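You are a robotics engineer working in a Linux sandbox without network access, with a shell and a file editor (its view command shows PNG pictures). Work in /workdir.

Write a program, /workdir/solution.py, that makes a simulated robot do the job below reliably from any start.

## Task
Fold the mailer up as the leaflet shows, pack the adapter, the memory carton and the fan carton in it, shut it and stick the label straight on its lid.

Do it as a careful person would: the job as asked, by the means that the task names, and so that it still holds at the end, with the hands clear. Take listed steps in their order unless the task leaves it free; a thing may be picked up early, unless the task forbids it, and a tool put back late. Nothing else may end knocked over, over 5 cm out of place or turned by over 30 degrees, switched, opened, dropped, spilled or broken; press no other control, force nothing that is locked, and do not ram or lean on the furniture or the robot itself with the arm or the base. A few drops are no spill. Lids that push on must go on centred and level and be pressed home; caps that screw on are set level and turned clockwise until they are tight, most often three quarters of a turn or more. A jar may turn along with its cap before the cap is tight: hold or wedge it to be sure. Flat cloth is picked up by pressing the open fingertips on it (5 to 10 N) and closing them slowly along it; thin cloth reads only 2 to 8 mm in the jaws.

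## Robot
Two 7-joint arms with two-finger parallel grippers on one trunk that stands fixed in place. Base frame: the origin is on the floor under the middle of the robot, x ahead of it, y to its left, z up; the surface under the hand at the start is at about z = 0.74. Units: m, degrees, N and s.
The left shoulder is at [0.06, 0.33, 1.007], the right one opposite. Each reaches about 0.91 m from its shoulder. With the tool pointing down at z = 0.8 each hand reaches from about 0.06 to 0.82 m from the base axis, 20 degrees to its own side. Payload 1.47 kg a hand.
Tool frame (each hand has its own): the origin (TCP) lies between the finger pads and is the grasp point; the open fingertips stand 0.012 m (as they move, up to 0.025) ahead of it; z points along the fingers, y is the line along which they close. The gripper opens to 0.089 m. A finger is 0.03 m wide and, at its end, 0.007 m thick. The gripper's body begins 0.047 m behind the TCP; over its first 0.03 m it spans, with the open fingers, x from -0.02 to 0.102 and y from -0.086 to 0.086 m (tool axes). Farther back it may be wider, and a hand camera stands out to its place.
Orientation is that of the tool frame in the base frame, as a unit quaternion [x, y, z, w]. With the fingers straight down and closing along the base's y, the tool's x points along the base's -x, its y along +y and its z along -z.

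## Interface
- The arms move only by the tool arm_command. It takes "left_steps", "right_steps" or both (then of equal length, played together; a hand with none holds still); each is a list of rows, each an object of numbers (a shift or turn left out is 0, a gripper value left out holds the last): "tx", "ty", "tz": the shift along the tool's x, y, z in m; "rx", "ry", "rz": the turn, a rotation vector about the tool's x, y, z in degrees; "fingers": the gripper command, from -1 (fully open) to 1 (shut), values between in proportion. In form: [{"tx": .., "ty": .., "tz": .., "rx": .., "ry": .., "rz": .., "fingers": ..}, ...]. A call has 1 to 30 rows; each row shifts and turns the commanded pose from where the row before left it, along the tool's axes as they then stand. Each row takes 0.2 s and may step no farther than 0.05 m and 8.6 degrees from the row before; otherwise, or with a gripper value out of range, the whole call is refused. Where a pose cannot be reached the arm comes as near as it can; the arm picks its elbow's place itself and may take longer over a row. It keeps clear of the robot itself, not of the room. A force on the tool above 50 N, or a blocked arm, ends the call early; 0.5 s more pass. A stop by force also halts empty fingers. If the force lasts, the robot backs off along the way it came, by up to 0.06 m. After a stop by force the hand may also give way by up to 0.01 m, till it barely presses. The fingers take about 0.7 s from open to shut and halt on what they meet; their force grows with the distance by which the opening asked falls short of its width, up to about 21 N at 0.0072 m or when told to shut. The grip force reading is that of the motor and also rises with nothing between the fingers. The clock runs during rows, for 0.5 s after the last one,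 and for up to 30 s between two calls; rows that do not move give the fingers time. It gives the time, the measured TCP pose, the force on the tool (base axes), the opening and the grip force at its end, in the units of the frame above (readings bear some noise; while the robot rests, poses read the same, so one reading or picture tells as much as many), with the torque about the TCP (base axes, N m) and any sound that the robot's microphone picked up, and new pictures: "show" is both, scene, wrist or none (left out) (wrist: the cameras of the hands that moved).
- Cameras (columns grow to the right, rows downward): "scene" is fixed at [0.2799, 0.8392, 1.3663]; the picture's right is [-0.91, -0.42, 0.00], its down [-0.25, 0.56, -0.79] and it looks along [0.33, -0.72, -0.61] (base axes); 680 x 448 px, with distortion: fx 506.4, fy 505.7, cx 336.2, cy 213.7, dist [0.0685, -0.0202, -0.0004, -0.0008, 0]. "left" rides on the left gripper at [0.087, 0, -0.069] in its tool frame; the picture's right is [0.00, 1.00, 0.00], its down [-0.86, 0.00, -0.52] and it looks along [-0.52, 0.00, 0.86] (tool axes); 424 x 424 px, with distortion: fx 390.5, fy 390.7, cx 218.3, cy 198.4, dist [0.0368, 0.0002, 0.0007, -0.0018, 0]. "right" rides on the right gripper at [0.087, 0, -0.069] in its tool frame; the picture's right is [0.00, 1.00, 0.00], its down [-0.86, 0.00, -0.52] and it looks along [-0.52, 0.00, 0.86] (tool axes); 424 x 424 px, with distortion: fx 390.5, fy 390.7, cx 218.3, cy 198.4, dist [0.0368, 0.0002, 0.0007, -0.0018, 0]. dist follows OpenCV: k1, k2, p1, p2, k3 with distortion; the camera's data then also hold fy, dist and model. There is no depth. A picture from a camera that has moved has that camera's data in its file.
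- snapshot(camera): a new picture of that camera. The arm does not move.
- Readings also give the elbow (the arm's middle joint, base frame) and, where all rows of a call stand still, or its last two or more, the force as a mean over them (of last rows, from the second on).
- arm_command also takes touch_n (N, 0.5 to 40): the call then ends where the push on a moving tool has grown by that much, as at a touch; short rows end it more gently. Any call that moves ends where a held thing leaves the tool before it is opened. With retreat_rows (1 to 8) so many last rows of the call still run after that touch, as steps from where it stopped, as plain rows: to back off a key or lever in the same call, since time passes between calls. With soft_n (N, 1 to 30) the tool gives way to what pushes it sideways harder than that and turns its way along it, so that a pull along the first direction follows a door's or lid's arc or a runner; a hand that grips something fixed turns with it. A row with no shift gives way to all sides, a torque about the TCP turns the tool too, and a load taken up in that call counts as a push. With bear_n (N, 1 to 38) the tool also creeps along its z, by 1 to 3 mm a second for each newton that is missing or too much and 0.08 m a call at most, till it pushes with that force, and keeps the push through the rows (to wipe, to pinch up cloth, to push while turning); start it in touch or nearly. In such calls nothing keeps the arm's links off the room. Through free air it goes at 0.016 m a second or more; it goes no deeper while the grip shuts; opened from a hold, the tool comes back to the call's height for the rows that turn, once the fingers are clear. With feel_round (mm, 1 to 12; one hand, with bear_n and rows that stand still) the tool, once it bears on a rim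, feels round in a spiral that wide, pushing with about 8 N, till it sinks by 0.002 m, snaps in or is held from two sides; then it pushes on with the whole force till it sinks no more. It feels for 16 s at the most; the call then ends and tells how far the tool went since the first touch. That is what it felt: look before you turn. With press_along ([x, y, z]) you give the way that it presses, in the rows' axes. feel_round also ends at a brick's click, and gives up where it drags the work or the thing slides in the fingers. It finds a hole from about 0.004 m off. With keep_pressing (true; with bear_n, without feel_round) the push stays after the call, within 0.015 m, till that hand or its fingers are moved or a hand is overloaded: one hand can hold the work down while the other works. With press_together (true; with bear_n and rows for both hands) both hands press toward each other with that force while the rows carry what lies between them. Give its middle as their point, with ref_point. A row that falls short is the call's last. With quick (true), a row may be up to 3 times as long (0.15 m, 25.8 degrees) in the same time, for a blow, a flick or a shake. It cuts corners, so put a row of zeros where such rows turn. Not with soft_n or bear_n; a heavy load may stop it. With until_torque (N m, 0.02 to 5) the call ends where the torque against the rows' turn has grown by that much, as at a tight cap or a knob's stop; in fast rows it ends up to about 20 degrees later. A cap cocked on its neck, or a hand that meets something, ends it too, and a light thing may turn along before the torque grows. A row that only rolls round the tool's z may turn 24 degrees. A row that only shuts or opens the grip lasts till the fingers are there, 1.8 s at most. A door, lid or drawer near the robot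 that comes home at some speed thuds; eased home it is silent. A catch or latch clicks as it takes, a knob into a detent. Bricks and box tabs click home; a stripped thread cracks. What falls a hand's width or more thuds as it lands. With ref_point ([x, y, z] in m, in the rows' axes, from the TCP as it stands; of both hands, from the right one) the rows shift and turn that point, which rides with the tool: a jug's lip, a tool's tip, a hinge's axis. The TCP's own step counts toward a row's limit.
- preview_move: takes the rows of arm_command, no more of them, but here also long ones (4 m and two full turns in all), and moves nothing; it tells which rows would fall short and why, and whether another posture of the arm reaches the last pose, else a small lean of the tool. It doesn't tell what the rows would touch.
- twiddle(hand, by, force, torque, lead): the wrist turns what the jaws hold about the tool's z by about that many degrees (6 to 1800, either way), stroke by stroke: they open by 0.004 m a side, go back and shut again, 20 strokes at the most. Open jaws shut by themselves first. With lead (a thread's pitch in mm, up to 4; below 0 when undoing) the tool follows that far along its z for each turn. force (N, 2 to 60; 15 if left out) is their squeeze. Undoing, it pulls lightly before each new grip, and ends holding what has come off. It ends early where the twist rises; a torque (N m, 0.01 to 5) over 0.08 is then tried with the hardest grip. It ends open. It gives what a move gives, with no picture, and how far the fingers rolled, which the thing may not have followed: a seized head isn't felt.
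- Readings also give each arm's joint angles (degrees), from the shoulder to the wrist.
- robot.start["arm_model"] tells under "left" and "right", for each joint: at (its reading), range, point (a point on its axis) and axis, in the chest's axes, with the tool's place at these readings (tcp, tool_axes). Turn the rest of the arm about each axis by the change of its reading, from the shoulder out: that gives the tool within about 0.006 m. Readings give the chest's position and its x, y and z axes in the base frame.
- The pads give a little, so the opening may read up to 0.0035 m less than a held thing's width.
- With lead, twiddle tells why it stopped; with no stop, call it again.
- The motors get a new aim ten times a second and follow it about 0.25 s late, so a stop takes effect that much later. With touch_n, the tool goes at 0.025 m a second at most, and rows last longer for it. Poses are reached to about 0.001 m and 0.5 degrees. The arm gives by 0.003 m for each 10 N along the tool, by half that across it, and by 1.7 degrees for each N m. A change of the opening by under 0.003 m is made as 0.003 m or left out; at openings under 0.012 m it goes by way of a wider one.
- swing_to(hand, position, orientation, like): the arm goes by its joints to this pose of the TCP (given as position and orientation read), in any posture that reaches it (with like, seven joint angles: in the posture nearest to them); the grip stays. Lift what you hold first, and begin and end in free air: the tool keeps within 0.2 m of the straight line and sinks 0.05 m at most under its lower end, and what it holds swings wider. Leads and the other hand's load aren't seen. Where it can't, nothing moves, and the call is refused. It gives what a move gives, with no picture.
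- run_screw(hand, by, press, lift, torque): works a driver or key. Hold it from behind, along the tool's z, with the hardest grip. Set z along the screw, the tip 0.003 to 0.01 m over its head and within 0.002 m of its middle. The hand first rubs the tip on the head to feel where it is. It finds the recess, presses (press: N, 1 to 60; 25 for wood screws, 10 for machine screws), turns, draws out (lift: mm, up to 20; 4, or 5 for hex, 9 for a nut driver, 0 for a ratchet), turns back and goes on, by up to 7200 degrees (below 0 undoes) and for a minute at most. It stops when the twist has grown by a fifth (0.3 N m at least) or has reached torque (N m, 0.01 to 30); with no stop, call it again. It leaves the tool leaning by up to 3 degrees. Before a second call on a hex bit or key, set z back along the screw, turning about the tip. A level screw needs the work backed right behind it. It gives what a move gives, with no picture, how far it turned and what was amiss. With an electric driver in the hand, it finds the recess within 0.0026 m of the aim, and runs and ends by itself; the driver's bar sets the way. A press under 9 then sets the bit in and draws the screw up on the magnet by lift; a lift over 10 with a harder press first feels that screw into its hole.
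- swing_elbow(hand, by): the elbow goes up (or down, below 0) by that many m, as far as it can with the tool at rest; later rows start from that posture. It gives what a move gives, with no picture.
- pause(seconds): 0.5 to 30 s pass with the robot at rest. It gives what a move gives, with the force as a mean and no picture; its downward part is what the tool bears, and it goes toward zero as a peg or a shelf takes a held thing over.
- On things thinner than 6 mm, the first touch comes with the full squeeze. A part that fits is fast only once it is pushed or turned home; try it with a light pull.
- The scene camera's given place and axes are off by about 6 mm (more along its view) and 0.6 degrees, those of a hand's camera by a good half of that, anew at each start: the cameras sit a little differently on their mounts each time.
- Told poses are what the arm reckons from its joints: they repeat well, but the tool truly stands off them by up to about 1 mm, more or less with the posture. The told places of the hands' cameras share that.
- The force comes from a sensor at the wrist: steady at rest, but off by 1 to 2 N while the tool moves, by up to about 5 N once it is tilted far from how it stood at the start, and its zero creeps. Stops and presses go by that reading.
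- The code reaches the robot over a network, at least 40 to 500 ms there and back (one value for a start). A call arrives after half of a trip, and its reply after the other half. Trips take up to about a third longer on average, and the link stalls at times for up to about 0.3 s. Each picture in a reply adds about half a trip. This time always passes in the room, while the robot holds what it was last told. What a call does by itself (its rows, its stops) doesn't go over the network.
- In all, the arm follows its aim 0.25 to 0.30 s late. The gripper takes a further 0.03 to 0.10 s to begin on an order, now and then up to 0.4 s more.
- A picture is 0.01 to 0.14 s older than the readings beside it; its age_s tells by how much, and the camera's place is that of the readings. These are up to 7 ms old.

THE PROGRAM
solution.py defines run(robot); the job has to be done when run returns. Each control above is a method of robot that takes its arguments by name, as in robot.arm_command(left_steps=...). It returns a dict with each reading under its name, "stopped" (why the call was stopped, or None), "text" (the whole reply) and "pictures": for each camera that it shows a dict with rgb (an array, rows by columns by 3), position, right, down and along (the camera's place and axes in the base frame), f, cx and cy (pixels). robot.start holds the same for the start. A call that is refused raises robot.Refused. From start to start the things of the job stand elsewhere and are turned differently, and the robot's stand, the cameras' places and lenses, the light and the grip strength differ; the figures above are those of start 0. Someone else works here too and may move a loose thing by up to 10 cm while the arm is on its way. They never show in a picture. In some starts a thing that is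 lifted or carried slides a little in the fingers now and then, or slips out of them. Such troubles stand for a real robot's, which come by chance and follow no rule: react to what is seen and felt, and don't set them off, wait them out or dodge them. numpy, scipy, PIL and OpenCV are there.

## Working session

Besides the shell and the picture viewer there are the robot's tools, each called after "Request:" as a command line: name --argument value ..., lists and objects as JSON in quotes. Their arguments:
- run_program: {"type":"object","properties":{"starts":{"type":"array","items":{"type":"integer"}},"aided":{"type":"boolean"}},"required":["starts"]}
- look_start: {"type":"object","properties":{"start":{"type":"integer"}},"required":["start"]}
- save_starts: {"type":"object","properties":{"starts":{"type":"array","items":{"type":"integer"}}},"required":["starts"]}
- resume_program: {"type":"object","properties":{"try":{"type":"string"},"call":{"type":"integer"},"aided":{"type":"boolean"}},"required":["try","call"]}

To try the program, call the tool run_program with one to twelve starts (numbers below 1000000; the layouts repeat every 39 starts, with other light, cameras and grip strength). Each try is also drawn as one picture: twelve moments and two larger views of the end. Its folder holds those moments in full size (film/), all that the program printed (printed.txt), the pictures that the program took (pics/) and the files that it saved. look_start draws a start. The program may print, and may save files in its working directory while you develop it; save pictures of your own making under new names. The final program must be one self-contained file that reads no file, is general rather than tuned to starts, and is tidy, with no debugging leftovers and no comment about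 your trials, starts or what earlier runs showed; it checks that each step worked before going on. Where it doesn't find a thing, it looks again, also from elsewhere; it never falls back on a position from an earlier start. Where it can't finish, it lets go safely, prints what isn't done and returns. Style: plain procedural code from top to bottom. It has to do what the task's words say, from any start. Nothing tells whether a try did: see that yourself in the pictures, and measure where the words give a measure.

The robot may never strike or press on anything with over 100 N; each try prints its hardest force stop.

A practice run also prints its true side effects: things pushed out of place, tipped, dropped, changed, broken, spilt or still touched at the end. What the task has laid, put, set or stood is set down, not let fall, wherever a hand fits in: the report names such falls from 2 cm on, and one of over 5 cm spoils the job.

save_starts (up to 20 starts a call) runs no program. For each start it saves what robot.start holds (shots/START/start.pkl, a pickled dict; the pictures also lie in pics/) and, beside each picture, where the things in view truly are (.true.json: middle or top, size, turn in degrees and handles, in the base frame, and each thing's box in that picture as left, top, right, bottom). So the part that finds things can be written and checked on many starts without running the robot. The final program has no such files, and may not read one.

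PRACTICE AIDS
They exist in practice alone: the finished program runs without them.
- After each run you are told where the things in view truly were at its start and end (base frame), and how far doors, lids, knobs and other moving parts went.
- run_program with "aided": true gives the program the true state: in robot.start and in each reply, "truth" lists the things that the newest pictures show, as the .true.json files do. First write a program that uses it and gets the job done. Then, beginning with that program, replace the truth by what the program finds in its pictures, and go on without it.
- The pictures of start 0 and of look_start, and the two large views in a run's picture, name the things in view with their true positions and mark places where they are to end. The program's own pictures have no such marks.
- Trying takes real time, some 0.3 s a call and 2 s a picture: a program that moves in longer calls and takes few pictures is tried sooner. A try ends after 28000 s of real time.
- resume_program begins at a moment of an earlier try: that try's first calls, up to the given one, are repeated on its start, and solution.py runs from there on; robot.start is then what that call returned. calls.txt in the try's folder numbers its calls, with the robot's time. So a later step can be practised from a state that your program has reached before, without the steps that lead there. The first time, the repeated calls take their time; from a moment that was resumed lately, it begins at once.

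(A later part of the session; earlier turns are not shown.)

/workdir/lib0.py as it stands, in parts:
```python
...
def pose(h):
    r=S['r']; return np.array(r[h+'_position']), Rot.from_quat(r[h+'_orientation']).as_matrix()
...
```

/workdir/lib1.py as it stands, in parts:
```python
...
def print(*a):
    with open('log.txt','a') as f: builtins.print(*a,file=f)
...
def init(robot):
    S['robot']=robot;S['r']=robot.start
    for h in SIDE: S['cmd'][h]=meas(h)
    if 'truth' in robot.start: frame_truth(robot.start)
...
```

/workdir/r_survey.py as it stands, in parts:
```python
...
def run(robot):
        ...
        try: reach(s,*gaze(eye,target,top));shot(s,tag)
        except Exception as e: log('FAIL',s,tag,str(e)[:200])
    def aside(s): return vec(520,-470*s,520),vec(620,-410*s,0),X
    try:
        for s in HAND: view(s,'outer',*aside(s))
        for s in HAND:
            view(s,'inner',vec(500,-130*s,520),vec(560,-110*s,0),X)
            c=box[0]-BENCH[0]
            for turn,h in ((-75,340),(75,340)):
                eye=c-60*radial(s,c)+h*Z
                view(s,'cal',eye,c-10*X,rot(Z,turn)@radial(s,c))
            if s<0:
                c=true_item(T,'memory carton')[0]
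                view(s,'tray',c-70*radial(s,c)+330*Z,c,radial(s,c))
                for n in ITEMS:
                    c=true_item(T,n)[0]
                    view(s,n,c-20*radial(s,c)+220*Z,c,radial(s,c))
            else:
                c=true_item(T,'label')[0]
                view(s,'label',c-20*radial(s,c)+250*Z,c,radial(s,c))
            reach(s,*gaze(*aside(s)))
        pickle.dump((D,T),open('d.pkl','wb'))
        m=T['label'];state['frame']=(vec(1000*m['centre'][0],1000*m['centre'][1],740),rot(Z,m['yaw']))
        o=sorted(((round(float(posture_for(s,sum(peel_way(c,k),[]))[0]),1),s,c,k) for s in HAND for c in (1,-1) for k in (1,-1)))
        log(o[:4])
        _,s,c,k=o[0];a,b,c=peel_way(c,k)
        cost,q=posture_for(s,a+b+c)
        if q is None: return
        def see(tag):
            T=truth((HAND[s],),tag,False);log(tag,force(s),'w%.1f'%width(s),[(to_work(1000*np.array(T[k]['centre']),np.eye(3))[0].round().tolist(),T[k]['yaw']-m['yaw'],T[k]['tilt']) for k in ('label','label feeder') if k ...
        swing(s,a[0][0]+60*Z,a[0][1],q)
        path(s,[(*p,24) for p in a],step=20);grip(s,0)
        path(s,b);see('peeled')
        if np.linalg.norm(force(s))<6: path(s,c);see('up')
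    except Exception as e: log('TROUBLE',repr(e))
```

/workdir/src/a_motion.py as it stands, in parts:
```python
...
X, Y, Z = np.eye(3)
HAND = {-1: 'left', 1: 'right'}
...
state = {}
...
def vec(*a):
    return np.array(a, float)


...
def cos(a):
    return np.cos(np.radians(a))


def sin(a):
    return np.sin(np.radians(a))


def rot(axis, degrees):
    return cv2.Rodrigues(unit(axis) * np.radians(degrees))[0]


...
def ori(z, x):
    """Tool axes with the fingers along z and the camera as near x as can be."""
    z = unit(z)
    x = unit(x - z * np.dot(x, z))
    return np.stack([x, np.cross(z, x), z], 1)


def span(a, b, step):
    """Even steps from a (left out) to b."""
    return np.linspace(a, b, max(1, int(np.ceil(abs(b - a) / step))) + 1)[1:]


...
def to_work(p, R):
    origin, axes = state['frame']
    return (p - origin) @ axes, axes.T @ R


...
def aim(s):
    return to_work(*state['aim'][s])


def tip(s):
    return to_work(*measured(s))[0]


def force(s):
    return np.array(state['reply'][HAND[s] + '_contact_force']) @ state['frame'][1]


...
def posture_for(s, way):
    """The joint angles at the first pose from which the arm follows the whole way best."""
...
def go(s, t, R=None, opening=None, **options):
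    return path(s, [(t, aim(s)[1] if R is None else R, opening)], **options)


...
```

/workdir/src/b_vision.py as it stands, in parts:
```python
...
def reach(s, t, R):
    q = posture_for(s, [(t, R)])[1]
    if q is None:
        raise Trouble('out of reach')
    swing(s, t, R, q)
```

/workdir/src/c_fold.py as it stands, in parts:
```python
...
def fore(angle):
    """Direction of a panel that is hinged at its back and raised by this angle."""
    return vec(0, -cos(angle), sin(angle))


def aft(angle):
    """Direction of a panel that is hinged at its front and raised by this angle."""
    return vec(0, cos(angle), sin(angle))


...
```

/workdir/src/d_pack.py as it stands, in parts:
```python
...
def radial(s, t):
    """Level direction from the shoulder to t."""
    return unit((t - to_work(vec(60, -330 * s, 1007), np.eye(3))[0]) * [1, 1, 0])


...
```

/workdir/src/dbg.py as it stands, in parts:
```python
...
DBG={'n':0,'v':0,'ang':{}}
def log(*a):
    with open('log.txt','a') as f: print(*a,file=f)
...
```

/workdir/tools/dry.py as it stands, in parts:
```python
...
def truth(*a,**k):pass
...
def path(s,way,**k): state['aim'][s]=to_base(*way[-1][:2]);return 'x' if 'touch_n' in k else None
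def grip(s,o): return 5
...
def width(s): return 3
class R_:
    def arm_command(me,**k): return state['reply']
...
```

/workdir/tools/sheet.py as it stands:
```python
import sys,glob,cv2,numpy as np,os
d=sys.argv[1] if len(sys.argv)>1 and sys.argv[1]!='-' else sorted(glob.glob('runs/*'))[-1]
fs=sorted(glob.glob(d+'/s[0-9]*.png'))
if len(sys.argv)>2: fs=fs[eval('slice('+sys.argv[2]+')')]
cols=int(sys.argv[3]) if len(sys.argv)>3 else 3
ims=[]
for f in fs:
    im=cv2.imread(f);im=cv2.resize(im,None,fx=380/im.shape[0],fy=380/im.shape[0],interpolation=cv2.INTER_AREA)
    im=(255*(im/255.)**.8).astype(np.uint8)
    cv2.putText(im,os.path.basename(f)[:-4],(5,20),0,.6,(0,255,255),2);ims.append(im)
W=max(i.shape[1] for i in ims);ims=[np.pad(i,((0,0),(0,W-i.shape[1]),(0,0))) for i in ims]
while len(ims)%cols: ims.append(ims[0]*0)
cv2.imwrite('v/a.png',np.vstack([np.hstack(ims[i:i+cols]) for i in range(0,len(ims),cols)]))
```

Request:
resume_program --try "065_start42" --call 44 --aided true

```text
start 42: the program ran to its end; ended at 103 s after 29 calls; force stops 0; side effects: post label is still touched; picture: runs/066_start42/film.png
truly, at the start (base frame, m): mailer middle [0.541, -0.109, 0.741], turned -98.0 degrees; adapter middle [0.889, 0.161, 0.758], turned -111.0 degrees; mailer inside top [0.545, -0.11, 0.743], turned -98.0 degrees; memory carton middle [0.818, 0.189, 0.754], turned -111.0 degrees; fan carton middle [0.743, 0.217, 0.755], turned -111.0 degrees; label middle [0.658, -0.451, 0.815], turned -110.0 degrees; mailer left inner wall middle [0.57, 0.083, 0.741], turned to 0.0 degrees (shut 90.0, open 0.0); mailer left wall top middle [0.565, 0.049, 0.741], turned to 0.0 degrees (shut 90.0, open 0.0); mailer right front ear middle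 [0.436, -0.211, 0.741], turned to -0.0 degrees (shut 90.0, open 0.0); mailer left front ear middle [0.47, 0.019, 0.741], turned to -0.0 degrees (shut 90.0, open 0.0); mailer left outer wall middle [0.559, 0.014, 0.741], turned to -0.0 degrees (shut 90.0, open 0.0); mailer right outer wall middle [0.523, -0.233, 0.741], turned to -0.0 degrees (shut 90.0, open 0.0); mailer front wall middle [0.452, -0.096, 0.741], turned to 0.0 degrees (shut 90.0, open 0.0); mailer right wall top middle [0.517, -0.267, 0.741], turned to 0.0 degrees (shut 90.0, open 0.0); mailer right inner wall middle [0.512, -0.301, 0.741], turned to 0.0 degrees (shut 90.0, open 0.0); mailer left back ear middle [0.646, -0.007, 0.741], turned to 0.0 degrees (shut 90.0, open 0.0)
truly, at the end (base frame, m): mailer middle [0.541, -0.109, 0.741], turned -98.0 degrees; adapter middle [0.889, 0.161, 0.758], turned -111.0 degrees; mailer inside top [0.545, -0.11, 0.743], turned -98.0 degrees; memory carton middle [0.818, 0.189, 0.754], turned -111.0 degrees; fan carton middle [0.743, 0.217, 0.755], turned -111.0 degrees; label middle [0.654, -0.458, 0.826], turned -105.0 degrees; label feeder middle [0.688, -0.467, 0.781], turned -105.0 degrees; mailer right back ear middle [0.612, -0.237, 0.741], turned to 0.0 degrees (shut 90.0, open 0.0); mailer right lid wing middle [0.704, -0.24, 0.741], turned to 0.0 degrees (shut 90.0, open 0.0); mailer right outer wall middle [0.523, -0.233, 0.741], turned to -0.0 degrees (shut 90.0, open 0.0); mailer right front ear middle [0.436, -0.211, 0.741], turned to -0.0 degrees (shut 90.0, open 0.0); mailer back wall middle [0.631, -0.123, 0.741], turned to -0.0 degrees (shut 90.0, open 0.0); mailer lid middle [0.719, -0.136, 0.741], turned to -0.0 degrees (shut 90.0, open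 0.0); mailer tuck flap middle [0.803, -0.148, 0.741], turned to -0.0 degrees (shut 90.0, open 0.0); mailer front wall middle [0.452, -0.096, 0.741], turned to 0.0 degrees (shut 90.0, open 0.0); mailer leaflet middle [0.982, -0.227, 0.873], turned -95.0 degrees
truly, parts that move: mailer left inner wall turns from 90 (shut) to 0 (open) degrees: 0 at the start, 0 to 0 on the way, 0 at the end; mailer left wall top turns from 90 (shut) to 0 (open) degrees: 0 at the start, 0 to 0 on the way, 0 at the end; mailer right front ear turns from 90 (shut) to 0 (open) degrees: -0 at the start, -0 to -0 on the way, -0 at the end; mailer left front ear turns from 90 (shut) to 0 (open) degrees: -0 at the start, -0 to -0 on the way, -0 at the end; mailer left outer wall turns from 90 (shut) to 0 (open) degrees: -0 at the start, -0 to -0 on the way, -0 at the end; mailer right outer wall turns from 90 (shut) to 0 (open) degrees: -0 at the start, -0 to -0 on the way, -0 at the end; mailer front wall turns from 90 (shut) to 0 (open) degrees: 0 at the start, 0 to 0 on the way, 0 at the end; mailer right wall top turns from 90 (shut) to 0 (open) degrees: 0 at the start, 0 to 0 on the way, 0 at the end
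```

```bash
cd /workdir && ./lg | grep -v '#' | grep -v '^r '
```

```text
p [-38 -31 80] [0.1 0 3.2] [3.9 -5 4 ] w0.5 [([0.0, 0.0, 80.0], 0.0, 0), ([1.0, 36.0, 37.0], 0.0, 0)]
a1 [-38 -31 80] [-2.3 2 2.5] [1.6 -1.5 -30 ] w0.5 [([0.0, 0.0, 80.0], 0.0, 0), ([1.0, 36.0, 37.0], 0.0, 0)]
a2 [-38 -31 80] [-2.1 1.9 2.5] [3.1 3.2 -30 ] w0.5 [([0.0, 0.0, 80.0], 0.0, 0), ([1.0, 36.0, 37.0], 0.0, 0)]
a3 [-37 -31 80] [-2.9 4.4 1.6] [-1.2 9.1 -24 ] w0.5 [([0.0, 0.0, 80.0], 0.0, 0), ([1.0, 36.0, 37.0], 0.0, 0)]
a4 [-38 -32 80] [-3.9 4.8 1 ] [3 29.8 -29 ] w0.7 [([0.0, 0.0, 80.0], 0.0, 0), ([1.0, 36.0, 37.0], 0.0, 0)]
a6 [-38 -32 80] [-4.9 6 0.3] [3.7 48.2 -28 ] w0.7 [([0.0, 0.0, 80.0], 0.0, 0), ([1.0, 36.0, 37.0], 0.0, 0)]
a8 [-35 -34 80] [-3 3.9 2.2] [3.4 60.8 -7 ] w0.7 [([2.0, -2.0, 80.0], 1.0, 0), ([1.0, 35.0, 37.0], 1.0, 0)]
a10 [-35 -35 80] [-5.3 6.5 0.9] [0.7 56.6 -40 ] w1.2 [([2.0, -2.0, 80.0], 1.0, 0), ([1.0, 35.0, 37.0], 1.0, 0)]
a12 [-35 -37 80] [-7.3 8.5 -1.1] [6 68.2 -10 ] w1.2 [([3.0, -2.0, 80.0], 2.0, 0), ([1.0, 35.0, 37.0], 2.0, 0)]
a15 [-34 -39 80] [-7 7.1 0.7] [-1.4 62.3 -31 ] w1.7 [([5.0, -4.0, 80.0], 3.0, 0), ([2.0, 34.0, 37.0], 3.0, 0)]
z3 [-34 -39 80] [-6.4 6.8 -2.9] [-15.9 73 8 ] w1.7 [([5.0, -4.0, 80.0], 3.0, 0), ([2.0, 34.0, 37.0], 3.0, 0)]
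z6 [-33 -40 81] [-5.6 6.1 -5.7] [-28.8 70.4 9 ] w1.7 [([5.0, -4.0, 80.0], 3.0, 0), ([3.0, 33.0, 37.0], 3.0, 0)]
z9 [-33 -40 81] [-5.2 5.5 -8.2] [-38.6 67.9 7 ] w1.7 [([5.0, -4.0, 80.0], 4.0, 0), ([3.0, 33.0, 37.0], 4.0, 0)]
z12 [-31 -40 82] [-3.3 3.8 -11.6] [-53.9 63.4 2 ] w1.7 [([6.0, -4.0, 81.0], 4.0, 0), ([3.0, 33.0, 37.0], 4.0, 0)]
z20 [-28 -38 88] [-0.5 4.4 -14.1] [-57.3 61.1 -7 ] w1.7 [([8.0, -1.0, 86.0], 5.0, 3), ([5.0, 34.0, 41.0], 5.0, 3)]
```

```bash
cd /workdir && cat > r1.py <<'E'
def run(robot):
    init(robot,44);state['frame']=(vec(658,-451,740),rot(Z,-110));DBG['lid']=1;DBG['v']=0
    def see(tag,save=False):
        T=truth(('right',),tag,save);log(tag,tip(1).round(),force(1),(np.array(state['reply']['right_torque'])@state['frame'][1]*100).round(),'w%.1f'%width(1),[(to_work(1000*np.array(T[k]['centre']),np.eye(3))[0].round().tolist(),T[k]['tilt'],T[k]['foot_top_z']) for k in ('label','label feeder') if k in T])
    try:
        def at(a,L): return vec(-38,-15,75+L)+17*fore(a),ori(aft(-a),-X)
        for a in (30,40,50,60,70,80,90,100,110):
            path(1,[at(a,0)],step=3);see('a%d'%a)
            path(1,[at(a,5)],step=3);see('  up',a in (50,70,90,110))
    except Trouble as e: log('TROUBLE',e)
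E
./mk r1.py
```

```text
(no output)
```

Request:
resume_program --try "065_start42" --call 44 --aided true

```text
start 42: the program ran to its end; ended at 111 s after 36 calls; force stops 0; side effects: post label is still touched; picture: runs/067_start42/film.png
truly, at the start (base frame, m): mailer middle [0.541, -0.109, 0.741], turned -98.0 degrees; adapter middle [0.889, 0.161, 0.758], turned -111.0 degrees; mailer inside top [0.545, -0.11, 0.743], turned -98.0 degrees; memory carton middle [0.818, 0.189, 0.754], turned -111.0 degrees; fan carton middle [0.743, 0.217, 0.755], turned -111.0 degrees; label middle [0.658, -0.451, 0.815], turned -110.0 degrees; mailer left inner wall middle [0.57, 0.083, 0.741], turned to 0.0 degrees (shut 90.0, open 0.0); mailer left wall top middle [0.565, 0.049, 0.741], turned to 0.0 degrees (shut 90.0, open 0.0); mailer right front ear middle [0.436, -0.211, 0.741], turned to -0.0 degrees (shut 90.0, open 0.0); mailer left front ear middle [0.47, 0.019, 0.741], turned to -0.0 degrees (shut 90.0, open 0.0); mailer left outer wall middle [0.559, 0.014, 0.741], turned to -0.0 degrees (shut 90.0, open 0.0); mailer right outer wall middle [0.523, -0.233, 0.741], turned to -0.0 degrees (shut 90.0, open 0.0); mailer front wall middle [0.452, -0.096, 0.741], turned to 0.0 degrees (shut 90.0, open 0.0); mailer right wall top middle [0.517, -0.267, 0.741], turned to 0.0 degrees (shut 90.0, open 0.0); mailer right inner wall middle [0.512, -0.301, 0.741], turned to 0.0 degrees (shut 90.0, open 0.0); mailer left back ear middle [0.646, -0.007, 0.741], turned to 0.0 degrees (shut 90.0, open 0.0)
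truly, at the end (base frame, m): mailer middle [0.541, -0.109, 0.741], turned -98.0 degrees; adapter middle [0.889, 0.161, 0.758], turned -111.0 degrees; memory carton middle [0.818, 0.189, 0.754], turned -111.0 degrees; fan carton middle [0.743, 0.217, 0.755], turned -111.0 degrees; label middle [0.659, -0.456, 0.83], turned -110.0 degrees; label feeder middle [0.692, -0.464, 0.777], turned -110.0 degrees; mailer right lid wing middle [0.704, -0.24, 0.741], turned to 0.0 degrees (shut 90.0, open 0.0); mailer right back ear middle [0.612, -0.237, 0.741], turned to 0.0 degrees (shut 90.0, open 0.0); mailer right inner wall middle [0.512, -0.301, 0.741], turned to 0.0 degrees (shut 90.0, open 0.0); mailer right wall top middle [0.517, -0.267, 0.741], turned to 0.0 degrees (shut 90.0, open 0.0); mailer right outer wall middle [0.523, -0.233, 0.741], turned to -0.0 degrees (shut 90.0, open 0.0); mailer lid middle [0.719, -0.136, 0.741], turned to -0.0 degrees (shut 90.0, open 0.0); mailer back wall middle [0.631, -0.123, 0.741], turned to -0.0 degrees (shut 90.0, open 0.0); blue plug middle [0.421, -0.64, 0.744], turned -6.0 degrees; mailer leaflet middle [0.982, -0.227, 0.873], turned -95.0 degrees
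truly, parts that move: mailer left inner wall turns from 90 (shut) to 0 (open) degrees: 0 at the start, 0 to 0 on the way, 0 at the end; mailer left wall top turns from 90 (shut) to 0 (open) degrees: 0 at the start, 0 to 0 on the way, 0 at the end; mailer right front ear turns from 90 (shut) to 0 (open) degrees: -0 at the start, -0 to -0 on the way, -0 at the end; mailer left front ear turns from 90 (shut) to 0 (open) degrees: -0 at the start, -0 to -0 on the way, -0 at the end; mailer left outer wall turns from 90 (shut) to 0 (open) degrees: -0 at the start, -0 to -0 on the way, -0 at the end; mailer right outer wall turns from 90 (shut) to 0 (open) degrees: -0 at the start, -0 to -0 on the way, -0 at the end; mailer front wall turns from 90 (shut) to 0 (open) degrees: 0 at the start, 0 to 0 on the way, 0 at the end; mailer right wall top turns from 90 (shut) to 0 (open) degrees: 0 at the start, 0 to 0 on the way, 0 at the end
```

```bash
cd /workdir && ./lg | grep -v '#' | grep -v '^r '; python3 tools/sheet.py - 0,9,1 4
```

```text
a30 [-38 -30 83] [-0.1 0.8 2.3] [4 0 4] w0.5 [([0.0, 0.0, 83.0], 0, [0.814, 0.831]), ([1.0, 36.0, 37.0], 0, [0.74, 0.815])]
 up [-38 -30 83] [-0.3 3.8 -4.7] [-16 13 9] w0.5 [([0.0, 0.0, 83.0], 0, [0.814, 0.832]), ([1.0, 36.0, 37.0], 0, [0.74, 0.815])]
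a40 [-38 -28 86] [-0.2 -2.2 2.1] [-6 -2 -28] w0.5 [([1.0, 0.0, 85.0], 0, [0.814, 0.836]), ([1.0, 36.0, 37.0], 0, [0.74, 0.815])]
 up [-38 -28 86] [-0.3 2 -7.2] [-20 20 7] w0.5 [([1.0, 0.0, 85.0], 0, [0.814, 0.836]), ([1.0, 36.0, 37.0], 0, [0.74, 0.815])]
a50 [-39 -26 88] [0.9 -5.2 -2.1] [-23 4 -5] w0.5 [([1.0, 0.0, 87.0], 0, [0.814, 0.84]), ([1.0, 36.0, 37.0], 0, [0.74, 0.815])]
 up [-38 -26 88] [0.1 -0.4 -10 ] [-26 27 9] w0.5 [([1.0, 0.0, 87.0], 0, [0.814, 0.84]), ([1.0, 36.0, 38.0], 0, [0.74, 0.815])]
a60 [-38 -23 90] [1.6 -5.3 -2 ] [-22 9 -2] w0.5 [([2.0, 1.0, 88.0], 0, [0.814, 0.843]), ([1.0, 36.0, 37.0], 0, [0.74, 0.815])]
 up [-38 -24 91] [0.5 -3.1 -5.8] [-24 16 -8] w0.5 [([2.0, 1.0, 89.0], 0, [0.814, 0.843]), ([1.0, 36.0, 37.0], 0, [0.74, 0.815])]
a70 [-39 -21 93] [0.8 -7.9 2.6] [-24 1 -18] w0.7 [([2.0, -0.0, 90.0], 0, [0.814, 0.845]), ([1.0, 36.0, 37.0], 0, [0.74, 0.815])]
 up [-39 -21 94] [0.1 -4.9 -3.7] [-31 5 -10] w0.7 [([2.0, -0.0, 90.0], 0, [0.814, 0.845]), ([1.0, 36.0, 37.0], 0, [0.74, 0.815])]
a80 [-39 -18 95] [0.7 -6.3 3.9] [-22 -3 -16] w0.7 [([3.0, 0.0, 90.0], 0, [0.814, 0.846]), ([1.0, 36.0, 37.0], 0, [0.74, 0.815])]
 up [-38 -19 95] [-0.7 -2.8 -3.3] [-15 4 -20] w0.5 [([3.0, 0.0, 90.0], 0, [0.814, 0.847]), ([1.0, 36.0, 37.0], 0, [0.74, 0.815])]
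a90 [-39 -14 97] [1 -6.3 5.7] [-28 -12 -24] w0.7 [([4.0, 0.0, 90.0], 0, [0.814, 0.846]), ([1.0, 36.0, 37.0], 0, [0.74, 0.815])]
 up [-39 -15 97] [0 -3.6 -1.8] [-18 1 -24] w0.7 [([4.0, 0.0, 91.0], 0, [0.814, 0.847]), ([1.0, 36.0, 37.0], 0, [0.74, 0.815])]
a100 [-39 -10 96] [0.9 -1.9 5.4] [-9 -5 0] w0.5 [([4.0, 3.0, 90.0], 0, [0.815, 0.846]), ([1.0, 36.0, 37.0], 0, [0.74, 0.815])]
 up [-39 -10 96] [0.1 2 -0.1] [18 6 2] w0.5 [([4.0, 3.0, 91.0], 0, [0.815, 0.846]), ([1.0, 36.0, 37.0], 0, [0.74, 0.815])]
a110 [-39 -7 94] [-0.5 3.8 5.5] [9 -2 -1] w0.5 [([4.0, 3.0, 90.0], 0, [0.815, 0.845]), ([1.0, 36.0, 37.0], 0, [0.74, 0.815])]
 up [-38 -7 93] [0.2 3.8 -1.9] [20 4 7] w0.5 [([4.0, 3.0, 90.0], 0, [0.815, 0.845]), ([1.0, 36.0, 37.0], 0, [0.74, 0.815])]
```

```bash
cd /workdir && for r in 052 053 054 055 056 057 059 061; do echo == $r; grep -v '#' runs/${r}_start6/log.txt | grep -v '^r ' | sed 's/array//g;s/\. */ /g' >/dev/null;  grep -v '#' runs/${r}_start6/log.txt | grep -v '^r ' | sed 's/array//g;s/\.,/,/g;s/\.\]/]/g;s/\. / /g;s/-103.0, //g' | tr -s ' ' | cut -c1-170 | awk 'NR%2==1' | head -9; done
```

```text
== 052
l [-650 -250 301] F [ 0.1 -0.1 1.1] w19.9 
{'name': 'label', 'centre': [0.695, -0.173, 0.815], 'size': [0.102, 0.092, 0.0], 'yaw': 'tilt': 0, 'foot_top_z': [0.814, 0.816]}
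== pinch after call 361 t548
{'name': 'label', 'centre': [0.695, -0.176, 0.834], 'size': [0.102, 0.092, 0.0], 'yaw': 'tilt': 10, 'foot_top_z': [0.823, 0.846]}
{'name': 'label', 'centre': [0.672, -0.176, 0.876], 'size': [0.102, 0.092, 0.0], 'yaw': -105.0, 'tilt': 58, 'foot_top_z': [0.83, 0.923]}
== 053
== 054
[[[0.695, -0.173, 0.83], [0.102, 0.092, 0.0], 0, [0.814, 0.845]], [[0.731, -0.182, 0.777], [0.12, 0.118, 0.075], 0, [0.74, 0.815]]]
[[[0.696, -0.173, 0.831], [0.102, 0.092, 0.0], 1, [0.816, 0.847]], [[0.731, -0.182, 0.778], [0.12, 0.118, 0.075], 1, [0.74, 0.816]]]
[[[0.716, -0.178, 0.848], [0.102, 0.092, 0.0], 14, [0.825, 0.871]], [[0.742, -0.184, 0.791], [0.12, 0.118, 0.075], 14, [0.74, 0.842]]]
[[[0.729, -0.181, 0.855], [0.102, 0.092, 0.0], 22, [0.828, 0.882]], [[0.749, -0.186, 0.797], [0.12, 0.118, 0.075], 22, [0.74, 0.854]]]
[[[0.695, -0.173, 0.815], [0.102, 0.092, 0.0], 0, [0.814, 0.816]], [[0.731, -0.182, 0.777], [0.12, 0.118, 0.075], 0, [0.74, 0.815]]]
== lifted after call 390 t565
== 055
clock: 552.2
left_orientation: [0.696, 0.691, -0.137, 0.138]
left_mean force: [0.01, -0.25, 0.69]
left_width: 0.0199
left_joint angles: [-19.7, 30.6, -14.6, 61.0, 26.5, 10
[(([ 0, 0, 76]), 0, [0.814, 0.818]), (([ 1, 37, 37]), 0, [0.74, 0.815])]
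[(([-0, -4, 76]), -101.0, 0, [0.814, 0.818]), (([-1, 33, 37]), -101.0, 0, [0.74, 0.815])]
[(([ 1, -15, 76]), -100.0, 0, [0.814, 0.818]), (([-0, 23, 37]), -100.0, 0, [0.74, 0.815])]
== 056
l [-651 -250 300] F [0 0 0.5] w88.8 
== pinch after call 8 t13
(0, -6, 0) [(([ 0, 0, 78]), 0, [0.814, 0.821]), (([ 1, 37, 37]), 0, [0.74, 0.815])]
(10, 0, 0) [(([ 1, -1, 78]), -102.0, 0, [0.814, 0.821]), (([ 1, 36, 37]), -102.0, 0, [0.74, 0.815])]
(0, 6, 0) [(([ 1, -1, 78]), -102.0, 0, [0.814, 0.821]), (([ 1, 36, 37]), -102.0, 0, [0.74, 0.815])]
== 057
 SHORT ['right hand out of reach, approached as far as the arm can: row 10 (row 10: the arm is stretched; short by 0.011 m and 7.0 degrees)'] [([ 31.3, 79.9, -96.7, 31.6,
== 059
== pinch after call 34 t36
lift [ 38 -31 82] [ -0.9 4.9 -12.4] [(([-0, 1, 81]), 0, [0.814, 0.828]), (([ 1, 37, 37]), 0)]
lift [ 39 -31 85] [ -0.4 5.8 -15.2] [(([ 1, 1, 84]), 1, [0.816, 0.831]), (([ 1, 36, 39]), 1)]
lift [ 39 -31 96] [ 0 4.3 -14.5] [(([ 2, 1, 92]), -104.0, 7, [0.821, 0.842]), (([ 3, 32, 45]), -104.0, 7)]
lift [ 38 -31 125] [ 1.2 0.9 -1.5] [(([ 1, -6, 105]), -99.0, 35, [0.815, 0.876]), (([ 3, 24, 37]), -104.0, 0)]
== up after call 62 t52
== 061
L0 39.3 [ 37 -24 89] [-0.3 -0.7 -0.3] [0.11, 0.01, 0.07] 0.5 [(([-2, 6, 88]), 0), (([ 1, 37, 37]), 0)]
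L8 41.4 [ 37 -24 91] [ 1.3 -6 -5.6] [0.09, 0.29, 0.18] 0.7 [(([-2, 6, 89]), 0), (([ 1, 37, 37]), 0)]
L11 43.2 [ 37 -23 93] [ 1.2 -7.7 -5.8] [0.1, 0.38, 0.19] 0.7 [(([-2, 6, 89]), 0), (([ 1, 37, 38]), 0)]
L13 45.0 [ 38 -18 101] [ 0.7 0.4 -0.6] [0.09, -0.03, 0.05] 0.5 [(([-2, 14, 93]), 13), (([ 1, 37, 37]), 0)]
L15 46.9 [ 37 -16 103] [ 0.8 0.3 -0.7] [0.09, -0.04, 0.05] 0.5 [(([-3, 15, 94]), 15), (([ 1, 37, 37]), 0)]
L18 48.7 [ 37 -14 105] [ 0.7 0.1 -0.6] [0.07, -0.06, 0.04] 0.5 [(([-2, 17, 95]), 16), (([ 1, 37, 37]), 0)]
L24 50.7 [ 38 -11 111] [ 0.8 0.3 -0.9] [0.08, -0.05, 0.04] 0.5 [(([-2, 19, 97]), 21), (([ 1, 37, 37]), 0)]
```

```bash
cd /workdir && cat > r1.py <<'E'
def run(robot):
    init(robot,8);state['frame']=(vec(695,-173,740),rot(Z,-103));DBG['lid']=1;DBG['v']=0
    def see(tag,save=False):
        T=truth(('right',),tag,save);log(tag,tip(1).round(),force(1),(np.array(state['reply']['right_torque'])@state['frame'][1]*100).round(),'w%.1f'%width(1),[(to_work(1000*np.array(T[k]['centre']),np.eye(3))[0].round().tolist(),T[k]['tilt'],T[k]['foot_top_z']) for k in ('label','label feeder') if k in T])
    try:
        t=vec(-10,66,80);r=radial(-1,t);R=ori(r*sin(45)-Z*cos(45),Z)
        reach(-1,t+120*Z,R);go(-1,t+10*Z,opening=0);grip(-1,0);go(-1,t-15*Z,touch_n=4)
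        state['reply']=state['robot'].arm_command(left_steps=[{}]*10,bear_n=35,keep_pressing=True,press_along=(-Z@R).tolist());log(force(-1))
        t,R=aim(1);see('p')
        for z in (5,10,15,20,25,30):
            path(1,[(t+z*Z,R)],step=3);see('z%d'%z)
        go(1,t)
        for y in (5,10,15,20):
            path(1,[(t-y*Y,R)],step=3);see('y%d'%y)
    except Trouble as e: log('TROUBLE',e)
E
./mk r1.py
```

```text
(no output)
```

Request:
resume_program --try "056_start6" --call 8 --aided true

```text
start 6: the program ran to its end; ended at 35 s after 27 calls; force stops 0; side effects: post label feed is still touched; post label is still touched; picture: runs/068_start6/film.png
truly, at the start (base frame, m): mailer middle [0.421, 0.153, 0.741], turned -80.0 degrees; adapter middle [0.408, 0.443, 0.758], turned 98.0 degrees; mailer inside top [0.425, 0.154, 0.743], turned -80.0 degrees; memory carton middle [0.483, 0.454, 0.754], turned 98.0 degrees; fan carton middle [0.564, 0.465, 0.755], turned 98.0 degrees; label middle [0.695, -0.173, 0.815], turned -103.0 degrees; mailer right outer wall middle [0.442, 0.03, 0.741], turned to -0.0 degrees (shut 90.0, open 0.0); mailer right wall top middle [0.448, -0.005, 0.741], turned to 0.0 degrees (shut 90.0, open 0.0); mailer right inner wall middle [0.453, -0.038, 0.741], turned to 0.0 degrees (shut 90.0, open 0.0); mailer right back ear middle [0.528, 0.054, 0.741], turned to 0.0 degrees (shut 90.0, open 0.0); mailer right front ear middle [0.352, 0.023, 0.741], turned to -0.0 degrees (shut 90.0, open 0.0); mailer back wall middle [0.51, 0.168, 0.741], turned to -0.0 degrees (shut 90.0, open 0.0); mailer right lid wing middle [0.616, 0.08, 0.741], turned to 0.0 degrees (shut 90.0, open 0.0); mailer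 front wall middle [0.332, 0.138, 0.741], turned to -0.0 degrees (shut 90.0, open 0.0); mailer lid middle [0.597, 0.183, 0.741], turned to -0.0 degrees (shut 90.0, open 0.0); grey work tray middle [0.489, 0.454, 0.744], turned 98.0 degrees
truly, at the end (base frame, m): mailer middle [0.421, 0.153, 0.741], turned -80.0 degrees; mailer inside top [0.425, 0.154, 0.743], turned -80.0 degrees; fan carton middle [0.564, 0.465, 0.755], turned 98.0 degrees; label middle [0.698, -0.175, 0.818], turned -103.0 degrees; label feeder middle [0.734, -0.183, 0.777], turned -103.0 degrees; mailer right inner wall middle [0.453, -0.038, 0.741], turned to 0.0 degrees (shut 90.0, open 0.0); mailer right back ear middle [0.528, 0.054, 0.741], turned to 0.0 degrees (shut 90.0, open 0.0); mailer right lid wing middle [0.616, 0.08, 0.741], turned to 0.0 degrees (shut 90.0, open 0.0); mailer right outer wall middle [0.442, 0.03, 0.741], turned to -0.0 degrees (shut 90.0, open 0.0); mailer right front ear middle [0.352, 0.023, 0.741], turned to -0.0 degrees (shut 90.0, open 0.0); mailer lid middle [0.597, 0.183, 0.741], turned to -0.0 degrees (shut 90.0, open 0.0); mailer back wall middle [0.51, 0.168, 0.741], turned to -0.0 degrees (shut 90.0, open 0.0); mailer tuck flap middle [0.681, 0.198, 0.741], turned to -0.0 degrees (shut 90.0, open 0.0); mailer leaflet middle [0.899, 0.218, 0.873], turned -85.0 degrees; mailer front wall middle [0.332, 0.138, 0.741], turned to -0.0 degrees (shut 90.0, open 0.0)
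truly, parts that move: mailer right outer wall turns from 90 (shut) to 0 (open) degrees: -0 at the start, -0 to -0 on the way, -0 at the end; mailer right wall top turns from 90 (shut) to 0 (open) degrees: 0 at the start, 0 to 0 on the way, 0 at the end; mailer right inner wall turns from 90 (shut) to 0 (open) degrees: 0 at the start, 0 to 0 on the way, 0 at the end; mailer right back ear turns from 90 (shut) to 0 (open) degrees: 0 at the start, 0 to 0 on the way, 0 at the end; mailer right front ear turns from 90 (shut) to 0 (open) degrees: -0 at the start, -0 to -0 on the way, -0 at the end; mailer back wall turns from 90 (shut) to 0 (open) degrees: -0 at the start, -0 to -0 on the way, -0 at the end; mailer right lid wing turns from 90 (shut) to 0 (open) degrees: 0 at the start, 0 to 0 on the way, 0 at the end; mailer front wall turns from 90 (shut) to 0 (open) degrees: -0 at the start, -0 to -0 on the way, -0 at the end
```

```bash
cd /workdir && ./lg | grep -v '#' | grep -v '^r '
```

```text
[-10.1 -24 34.2]
p [-0 -28 78] [0.9 3.9 -1.4] [14 2 3] w0.5 [([0.0, 0.0, 78.0], 0, [0.814, 0.821]), ([1.0, 37.0, 37.0], 0, [0.74, 0.815])]
z5 [-0 -28 78] [-2 9 -9.8] [-6 23 26] w0.5 [([0.0, 0.0, 78.0], 0, [0.814, 0.822]), ([1.0, 37.0, 37.0], 0, [0.74, 0.815])]
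z10 [-0 -27 80] [-3.7 12.3 -16.6] [-26 19 8] w0.7 [([-0.0, 1.0, 80.0], 1, [0.816, 0.824]), ([1.0, 37.0, 38.0], 1, [0.74, 0.816])]
z15 [-0 -25 82] [-5.1 17.3 -21.2] [-37 20 21] w0.7 [([1.0, 2.0, 82.0], 2, [0.817, 0.826]), ([0.0, 38.0, 39.0], 2, [0.74, 0.819])]
z20 [1 -25 86] [-4.8 17.7 -23.1] [-40 19 24] w1.9 [([1.0, 3.0, 84.0], 3, [0.818, 0.831]), ([1.0, 38.0, 40.0], 3, [0.74, 0.821])]
z25 [2 -25 90] [-3.7 17 -23.3] [-46 22 18] w3.6 [([1.0, 3.0, 86.0], 3, [0.818, 0.835]), ([1.0, 38.0, 41.0], 3, [0.74, 0.822])]
z30 [2 -26 95] [-2 14.9 -22.5] [-39 14 9] w4.3 [([1.0, 4.0, 89.0], 4, [0.818, 0.84]), ([1.0, 39.0, 41.0], 4, [0.74, 0.822])]
y5 [2 -32 79] [4 2.5 -1.9] [19 6 12] w0.5 [([1.0, 3.0, 77.0], 0, [0.814, 0.821]), ([1.0, 40.0, 37.0], 0, [0.74, 0.815])]
y10 [2 -32 79] [0.9 12.8 -5.8] [11 1 4] w0.5 [([1.0, 3.0, 78.0], 0, [0.814, 0.821]), ([1.0, 40.0, 37.0], 0, [0.74, 0.815])]
y15 [2 -32 80] [-2.9 23.1 -9.5] [3 2 23] w0.5 [([1.0, 3.0, 78.0], 0, [0.814, 0.822]), ([1.0, 40.0, 37.0], 0, [0.74, 0.815])]
y20 [2 -34 80] [-4 27.9 -11 ] [2 7 17] w0.5 [([1.0, 3.0, 78.0], 0, [0.814, 0.822]), ([1.0, 40.0, 37.0], 0, [0.74, 0.815])]
```

```bash
cd /workdir && cat > r1.py <<'E'
def run(robot):
    init(robot,44);state['frame']=(vec(658,-451,740),rot(Z,-110));DBG['lid']=1;DBG['v']=0
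    def see(tag,save=False):
        T=truth(('right',),tag,save);log(tag,tip(1).round(),force(1),(np.array(state['reply']['right_torque'])@state['frame'][1]*100).round(),'w%.1f'%width(1),[(to_work(1000*np.array(T[k]['centre']),np.eye(3))[0].round().tolist(),T[k]['tilt'],T[k]['foot_top_z']) for k in ('label','label feeder') if k in T])
    try:
        def at(a,b,L=0):
            t,R=vec(-38,-15,75)+17*fore(a),ori(aft(-a),-X);h=vec(-17,0,75);Q=rot(Y,b)
            return h+Q@(t-h)+L*Z,Q@R
        path(1,[at(10,0),at(3,0)]);see('flat',True)
        for b in (5,10,15,20,30,40):
            path(1,[at(3,b)],step=3);see('b%d'%b)
            path(1,[at(3,b,4)],step=3);see('  up',b in (10,20,40))
        for L in (8,12,16): path(1,[at(3,40,L)],step=3);see('  up')
    except Trouble as e: log('TROUBLE',e)
E
./mk r1.py
```

```text
(no output)
```

Request:
resume_program --try "065_start42" --call 44 --aided true

```text
start 42: the program ran to its end; ended at 107 s after 32 calls; force stops 0; side effects: post label is still touched; picture: runs/069_start42/film.png
truly, at the start (base frame, m): mailer middle [0.541, -0.109, 0.741], turned -98.0 degrees; adapter middle [0.889, 0.161, 0.758], turned -111.0 degrees; mailer inside top [0.545, -0.11, 0.743], turned -98.0 degrees; memory carton middle [0.818, 0.189, 0.754], turned -111.0 degrees; fan carton middle [0.743, 0.217, 0.755], turned -111.0 degrees; label middle [0.658, -0.451, 0.815], turned -110.0 degrees; mailer left inner wall middle [0.57, 0.083, 0.741], turned to 0.0 degrees (shut 90.0, open 0.0); mailer left wall top middle [0.565, 0.049, 0.741], turned to 0.0 degrees (shut 90.0, open 0.0); mailer right front ear middle [0.436, -0.211, 0.741], turned to -0.0 degrees (shut 90.0, open 0.0); mailer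 left front ear middle [0.47, 0.019, 0.741], turned to -0.0 degrees (shut 90.0, open 0.0); mailer left outer wall middle [0.559, 0.014, 0.741], turned to -0.0 degrees (shut 90.0, open 0.0); mailer right outer wall middle [0.523, -0.233, 0.741], turned to -0.0 degrees (shut 90.0, open 0.0); mailer front wall middle [0.452, -0.096, 0.741], turned to 0.0 degrees (shut 90.0, open 0.0); mailer right wall top middle [0.517, -0.267, 0.741], turned to 0.0 degrees (shut 90.0, open 0.0); mailer right inner wall middle [0.512, -0.301, 0.741], turned to 0.0 degrees (shut 90.0, open 0.0); mailer left back ear middle [0.646, -0.007, 0.741], turned to 0.0 degrees (shut 90.0, open 0.0)
truly, at the end (base frame, m): mailer middle [0.541, -0.109, 0.741], turned -98.0 degrees; adapter middle [0.889, 0.161, 0.758], turned -111.0 degrees; mailer inside top [0.545, -0.11, 0.743], turned -98.0 degrees; memory carton middle [0.818, 0.189, 0.754], turned -111.0 degrees; fan carton middle [0.743, 0.217, 0.755], turned -111.0 degrees; label middle [0.657, -0.453, 0.834], turned -110.0 degrees; label feeder middle [0.692, -0.464, 0.777], turned -110.0 degrees; mailer right inner wall middle [0.512, -0.301, 0.741], turned to 0.0 degrees (shut 90.0, open 0.0); mailer right back ear middle [0.612, -0.237, 0.741], turned to 0.0 degrees (shut 90.0, open 0.0); mailer right lid wing middle [0.704, -0.24, 0.741], turned to 0.0 degrees (shut 90.0, open 0.0); mailer right outer wall middle [0.523, -0.233, 0.741], turned to -0.0 degrees (shut 90.0, open 0.0); mailer back wall middle [0.631, -0.123, 0.741], turned to -0.0 degrees (shut 90.0, open 0.0); mailer lid middle [0.719, -0.136, 0.741], turned to -0.0 degrees (shut 90.0, open 0.0); mailer tuck flap middle [0.803, -0.148, 0.741], turned to -0.0 degrees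 (shut 90.0, open 0.0); mailer front wall middle [0.452, -0.096, 0.741], turned to 0.0 degrees (shut 90.0, open 0.0); mailer leaflet middle [0.982, -0.227, 0.873], turned -95.0 degrees
truly, parts that move: mailer left inner wall turns from 90 (shut) to 0 (open) degrees: 0 at the start, 0 to 0 on the way, 0 at the end; mailer left wall top turns from 90 (shut) to 0 (open) degrees: 0 at the start, 0 to 0 on the way, 0 at the end; mailer right front ear turns from 90 (shut) to 0 (open) degrees: -0 at the start, -0 to -0 on the way, -0 at the end; mailer left front ear turns from 90 (shut) to 0 (open) degrees: -0 at the start, -0 to -0 on the way, -0 at the end; mailer left outer wall turns from 90 (shut) to 0 (open) degrees: -0 at the start, -0 to -0 on the way, -0 at the end; mailer right outer wall turns from 90 (shut) to 0 (open) degrees: -0 at the start, -0 to -0 on the way, -0 at the end; mailer front wall turns from 90 (shut) to 0 (open) degrees: 0 at the start, 0 to 0 on the way, 0 at the end; mailer right wall top turns from 90 (shut) to 0 (open) degrees: 0 at the start, 0 to 0 on the way, 0 at the end
```

```bash
cd /workdir && ./lg | grep -v '#' | grep -v '^r '; python3 tools/sheet.py - 0,9,1 4
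```

```text
flat [-38 -32 76] [-0.4 0.2 2.9] [1 -3 -1] w0.5 [([0.0, 0.0, 76.0], 0, [0.814, 0.817]), ([1.0, 36.0, 37.0], 0, [0.74, 0.815])]
b5 [-38 -32 78] [0.6 -0.3 3.1] [0 -6 -1] w0.5 [([0.0, 0.0, 77.0], 0, [0.814, 0.82]), ([1.0, 36.0, 37.0], 0, [0.74, 0.815])]
 up [-37 -32 81] [0.2 -0 0.1] [-3 -1 2] w0.5 [([0.0, 0.0, 79.0], 5, [0.814, 0.823]), ([1.0, 36.0, 37.0], 0, [0.74, 0.815])]
b10 [-38 -32 79] [1.2 -0.6 2.4] [-3 -4 3] w0.5 [([0.0, 0.0, 79.0], 0, [0.815, 0.823]), ([1.0, 36.0, 37.0], 0, [0.74, 0.815])]
 up [-38 -32 82] [0.4 -0.1 0.3] [-6 -0 -1] w0.5 [([0.0, 0.0, 81.0], 5, [0.815, 0.826]), ([1.0, 36.0, 37.0], 0, [0.74, 0.815])]
b15 [-37 -32 81] [0.8 -0.9 3.3] [-2 -7 0] w0.5 [([1.0, 0.0, 80.0], 0, [0.815, 0.826]), ([1.0, 36.0, 37.0], 0, [0.74, 0.815])]
 up [-37 -32 84] [1.1 0.1 0.7] [-11 0 9] w0.5 [([1.0, 0.0, 82.0], 5, [0.815, 0.829]), ([1.0, 36.0, 37.0], 0, [0.74, 0.815])]
b20 [-37 -32 83] [1.2 -0.7 2.4] [1 -6 -4] w0.5 [([1.0, -1.0, 82.0], 0, [0.815, 0.829]), ([1.0, 36.0, 37.0], 0, [0.74, 0.815])]
 up [-36 -31 85] [0.4 0.1 0.7] [-10 -1 -1] w0.5 [([1.0, -1.0, 83.0], 5, [0.815, 0.832]), ([1.0, 36.0, 37.0], 0, [0.74, 0.815])]
b30 [-35 -31 86] [-0 -0.8 3.2] [-1 -5 -1] w0.5 [([2.0, -0.0, 85.0], 0, [0.815, 0.834]), ([1.0, 36.0, 37.0], 0, [0.74, 0.815])]
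 up [-35 -32 89] [-0.4 -0.3 0.7] [-12 -1 -5] w0.5 [([2.0, -0.0, 86.0], 5, [0.815, 0.837]), ([1.0, 36.0, 37.0], 0, [0.74, 0.815])]
b40 [-33 -32 89] [0.2 -0.7 2.9] [-9 -3 -3] w0.5 [([4.0, -1.0, 87.0], 0, [0.815, 0.839]), ([1.0, 36.0, 37.0], 0, [0.74, 0.815])]
 up [-33 -32 92] [0.6 -0.1 0.7] [-9 -0 8] w0.5 [([4.0, -1.0, 88.0], 5, [0.815, 0.842]), ([1.0, 36.0, 37.0], 0, [0.74, 0.815])]
 up [-32 -32 96] [1.4 -0.4 0.2] [-8 -2 3] w0.5 [([4.0, -1.0, 91.0], 12, [0.815, 0.846]), ([1.0, 36.0, 37.0], 0, [0.74, 0.815])]
 up [-33 -31 100] [-0.1 -0 0.7] [-8 0 4] w0.5 [([2.0, -0.0, 92.0], 17, [0.815, 0.85]), ([1.0, 36.0, 37.0], 0, [0.74, 0.815])]
 up [-33 -32 104] [0.1 -0.1 0.6] [-9 -1 3] w0.5 [([2.0, -0.0, 94.0], 19, [0.814, 0.854]), ([1.0, 36.0, 37.0], 0, [0.74, 0.815])]
```

```bash
cd /workdir && cat > src/f_label.py <<'E'


LABEL_AT = vec(20, 0, 66)


def corner_pinch(corner, slant, camera):
    """The pose, from the middle of the flat label, of fingers that pinch one of its front corners."""
    return vec(corner * (38 - slant / 10), -31 - 14 * abs(sin(slant)), 0), ori(rot(Z, corner * slant) @ Y, camera * X)


def hinged(pose, point, axis, angle):
    Q = rot(axis, angle)
    return point + Q @ (pose[0] - point), Q @ pose[1]


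def shifted(pose, by):
    return pose[0] + by, pose[1]


def peel_way(pinch):
    """Poses, in the label's frame, that lead to the pinch, and poses that peel the label off from its side."""
    def at(angle):
        return shifted(hinged(pinch, -15 * Y, X, -angle), 75 * Z)

    side = np.sign(pinch[0][0])
    lead_in = [shifted(at(20), by) for by in ([0, -30, 110], [0, -30, 3], [0, 0, -2])]
    peeled = hinged(at(3), vec(17 * side, 0, 75), Y, -12 * side)
    return lead_in, [at(20), at(12), at(3), peeled, shifted(peeled, 10 * Z)], [shifted(at(25), 120 * Z)]


def lay_way(pinch):
    """Poses that set the label's far edge on the lid and lower the rest."""
    R = rot(X, -25) @ pinch[1]
    way = [(LABEL_AT + hinged(pinch, 45 * Y, X, -a)[0], R) for a in span(60, 9, 4)]
    return [shifted(way[0], 60 * Z)] + way
E
python3 - <<'E'
s=open('r_survey.py').read()
s=s.replace("posture_for(s,sum(peel_way(c,k),[]))[0]),1),s,c,k) for s in HAND for c in (1,-1) for k in (1,-1)","posture_for(s,sum(peel_way(corner_pinch(c,p,k)),[]))[0]),1),s,c,p,k) for s in HAND for c in (1,-1) for k in (1,-1) for p in (-30,0,30)")
s=s.replace("_,s,c,k=o[0];a,b,c=peel_way(c,k)","_,s,c,p,k=o[0];a,b,c=peel_way(corner_pinch(c,p,k))")
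s=s.replace("path(s,b);see('peeled')","path(s,b,step=3,turn=4);see('peeled')")
open('r_survey.py','w').write(s)
import pickle,cv2,numpy as np
D,T=pickle.load(open('runs/065_start42/d.pkl','rb'))
ims=[]
for tag,s,p,t in D:
    im=cv2.resize(p['rgb'][...,::-1],(300,300),interpolation=cv2.INTER_AREA);cv2.putText(im,f'{tag} {s}',(5,20),0,.6,(0,255,255),2);ims.append(im)
while len(ims)%5: ims.append(ims[0]*0)
cv2.imwrite('v/a.png',np.vstack([np.hstack(ims[i:i+5]) for i in range(0,len(ims),5)]))
print({k:v for k,v in p.items() if k!='rgb'});print([ (k,v['size']) for k,v in T.items() if 'size' in v])
E
./mk r_survey.py
```

```text
{'position': array([ 0.6374, -0.4472,  1.0659]), 'right': array([-0.1969, -0.9804, -0.0039]), 'down': array([-0.9773,  0.1966, -0.079 ]), 'along': array([ 0.0782, -0.0117, -0.9969]), 'f': 390.5, 'cx': 218.3, 'cy': 198.4, 'fy': 390.7, 'dist': array([ 0.0368,  0.0002,  0.0007, -0.0018,  0.    ]), 'model': 'radial', 'age_s': 0.037}
[('mailer', [0.186, 0.118, 0.003]), ('adapter', [0.088, 0.044, 0.024]), ('mailer inside', [0.142, 0.091]), ('memory carton', [0.078, 0.04, 0.017]), ('fan carton', [0.054, 0.054, 0.018]), ('label', [0.102, 0.092, 0.0]), ('label feeder', [0.12, 0.118, 0.075]), ('yellow plug', [0.015, 0.013, 0.053]), ('grey work tray', [0.112, 0.24, 0.009])]
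```

View /workdir/v/a.png

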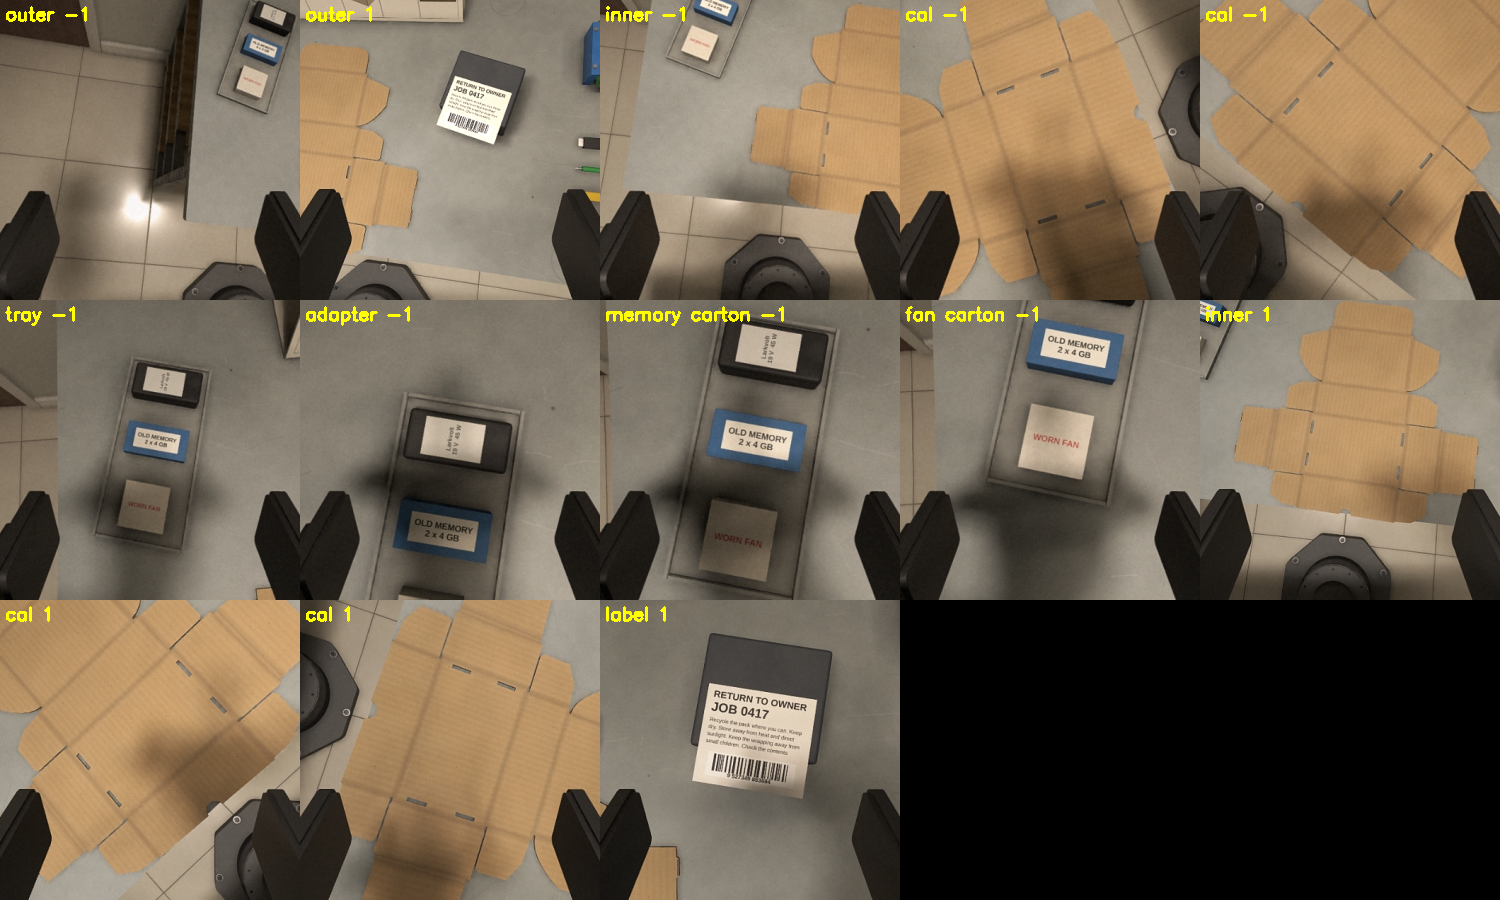

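```bash
cd /workdir && python3 - <<'E'
s=open('r_survey.py').read()
s=s.replace("((-75,340),(75,340))","((-75,380),(75,380))").replace("c-20*radial(s,c)+220*Z","c-50*radial(s,c)+260*Z")
open('r_survey.py','w').write(s)
E
./mk r_survey.py
```

```text
(no output)
```

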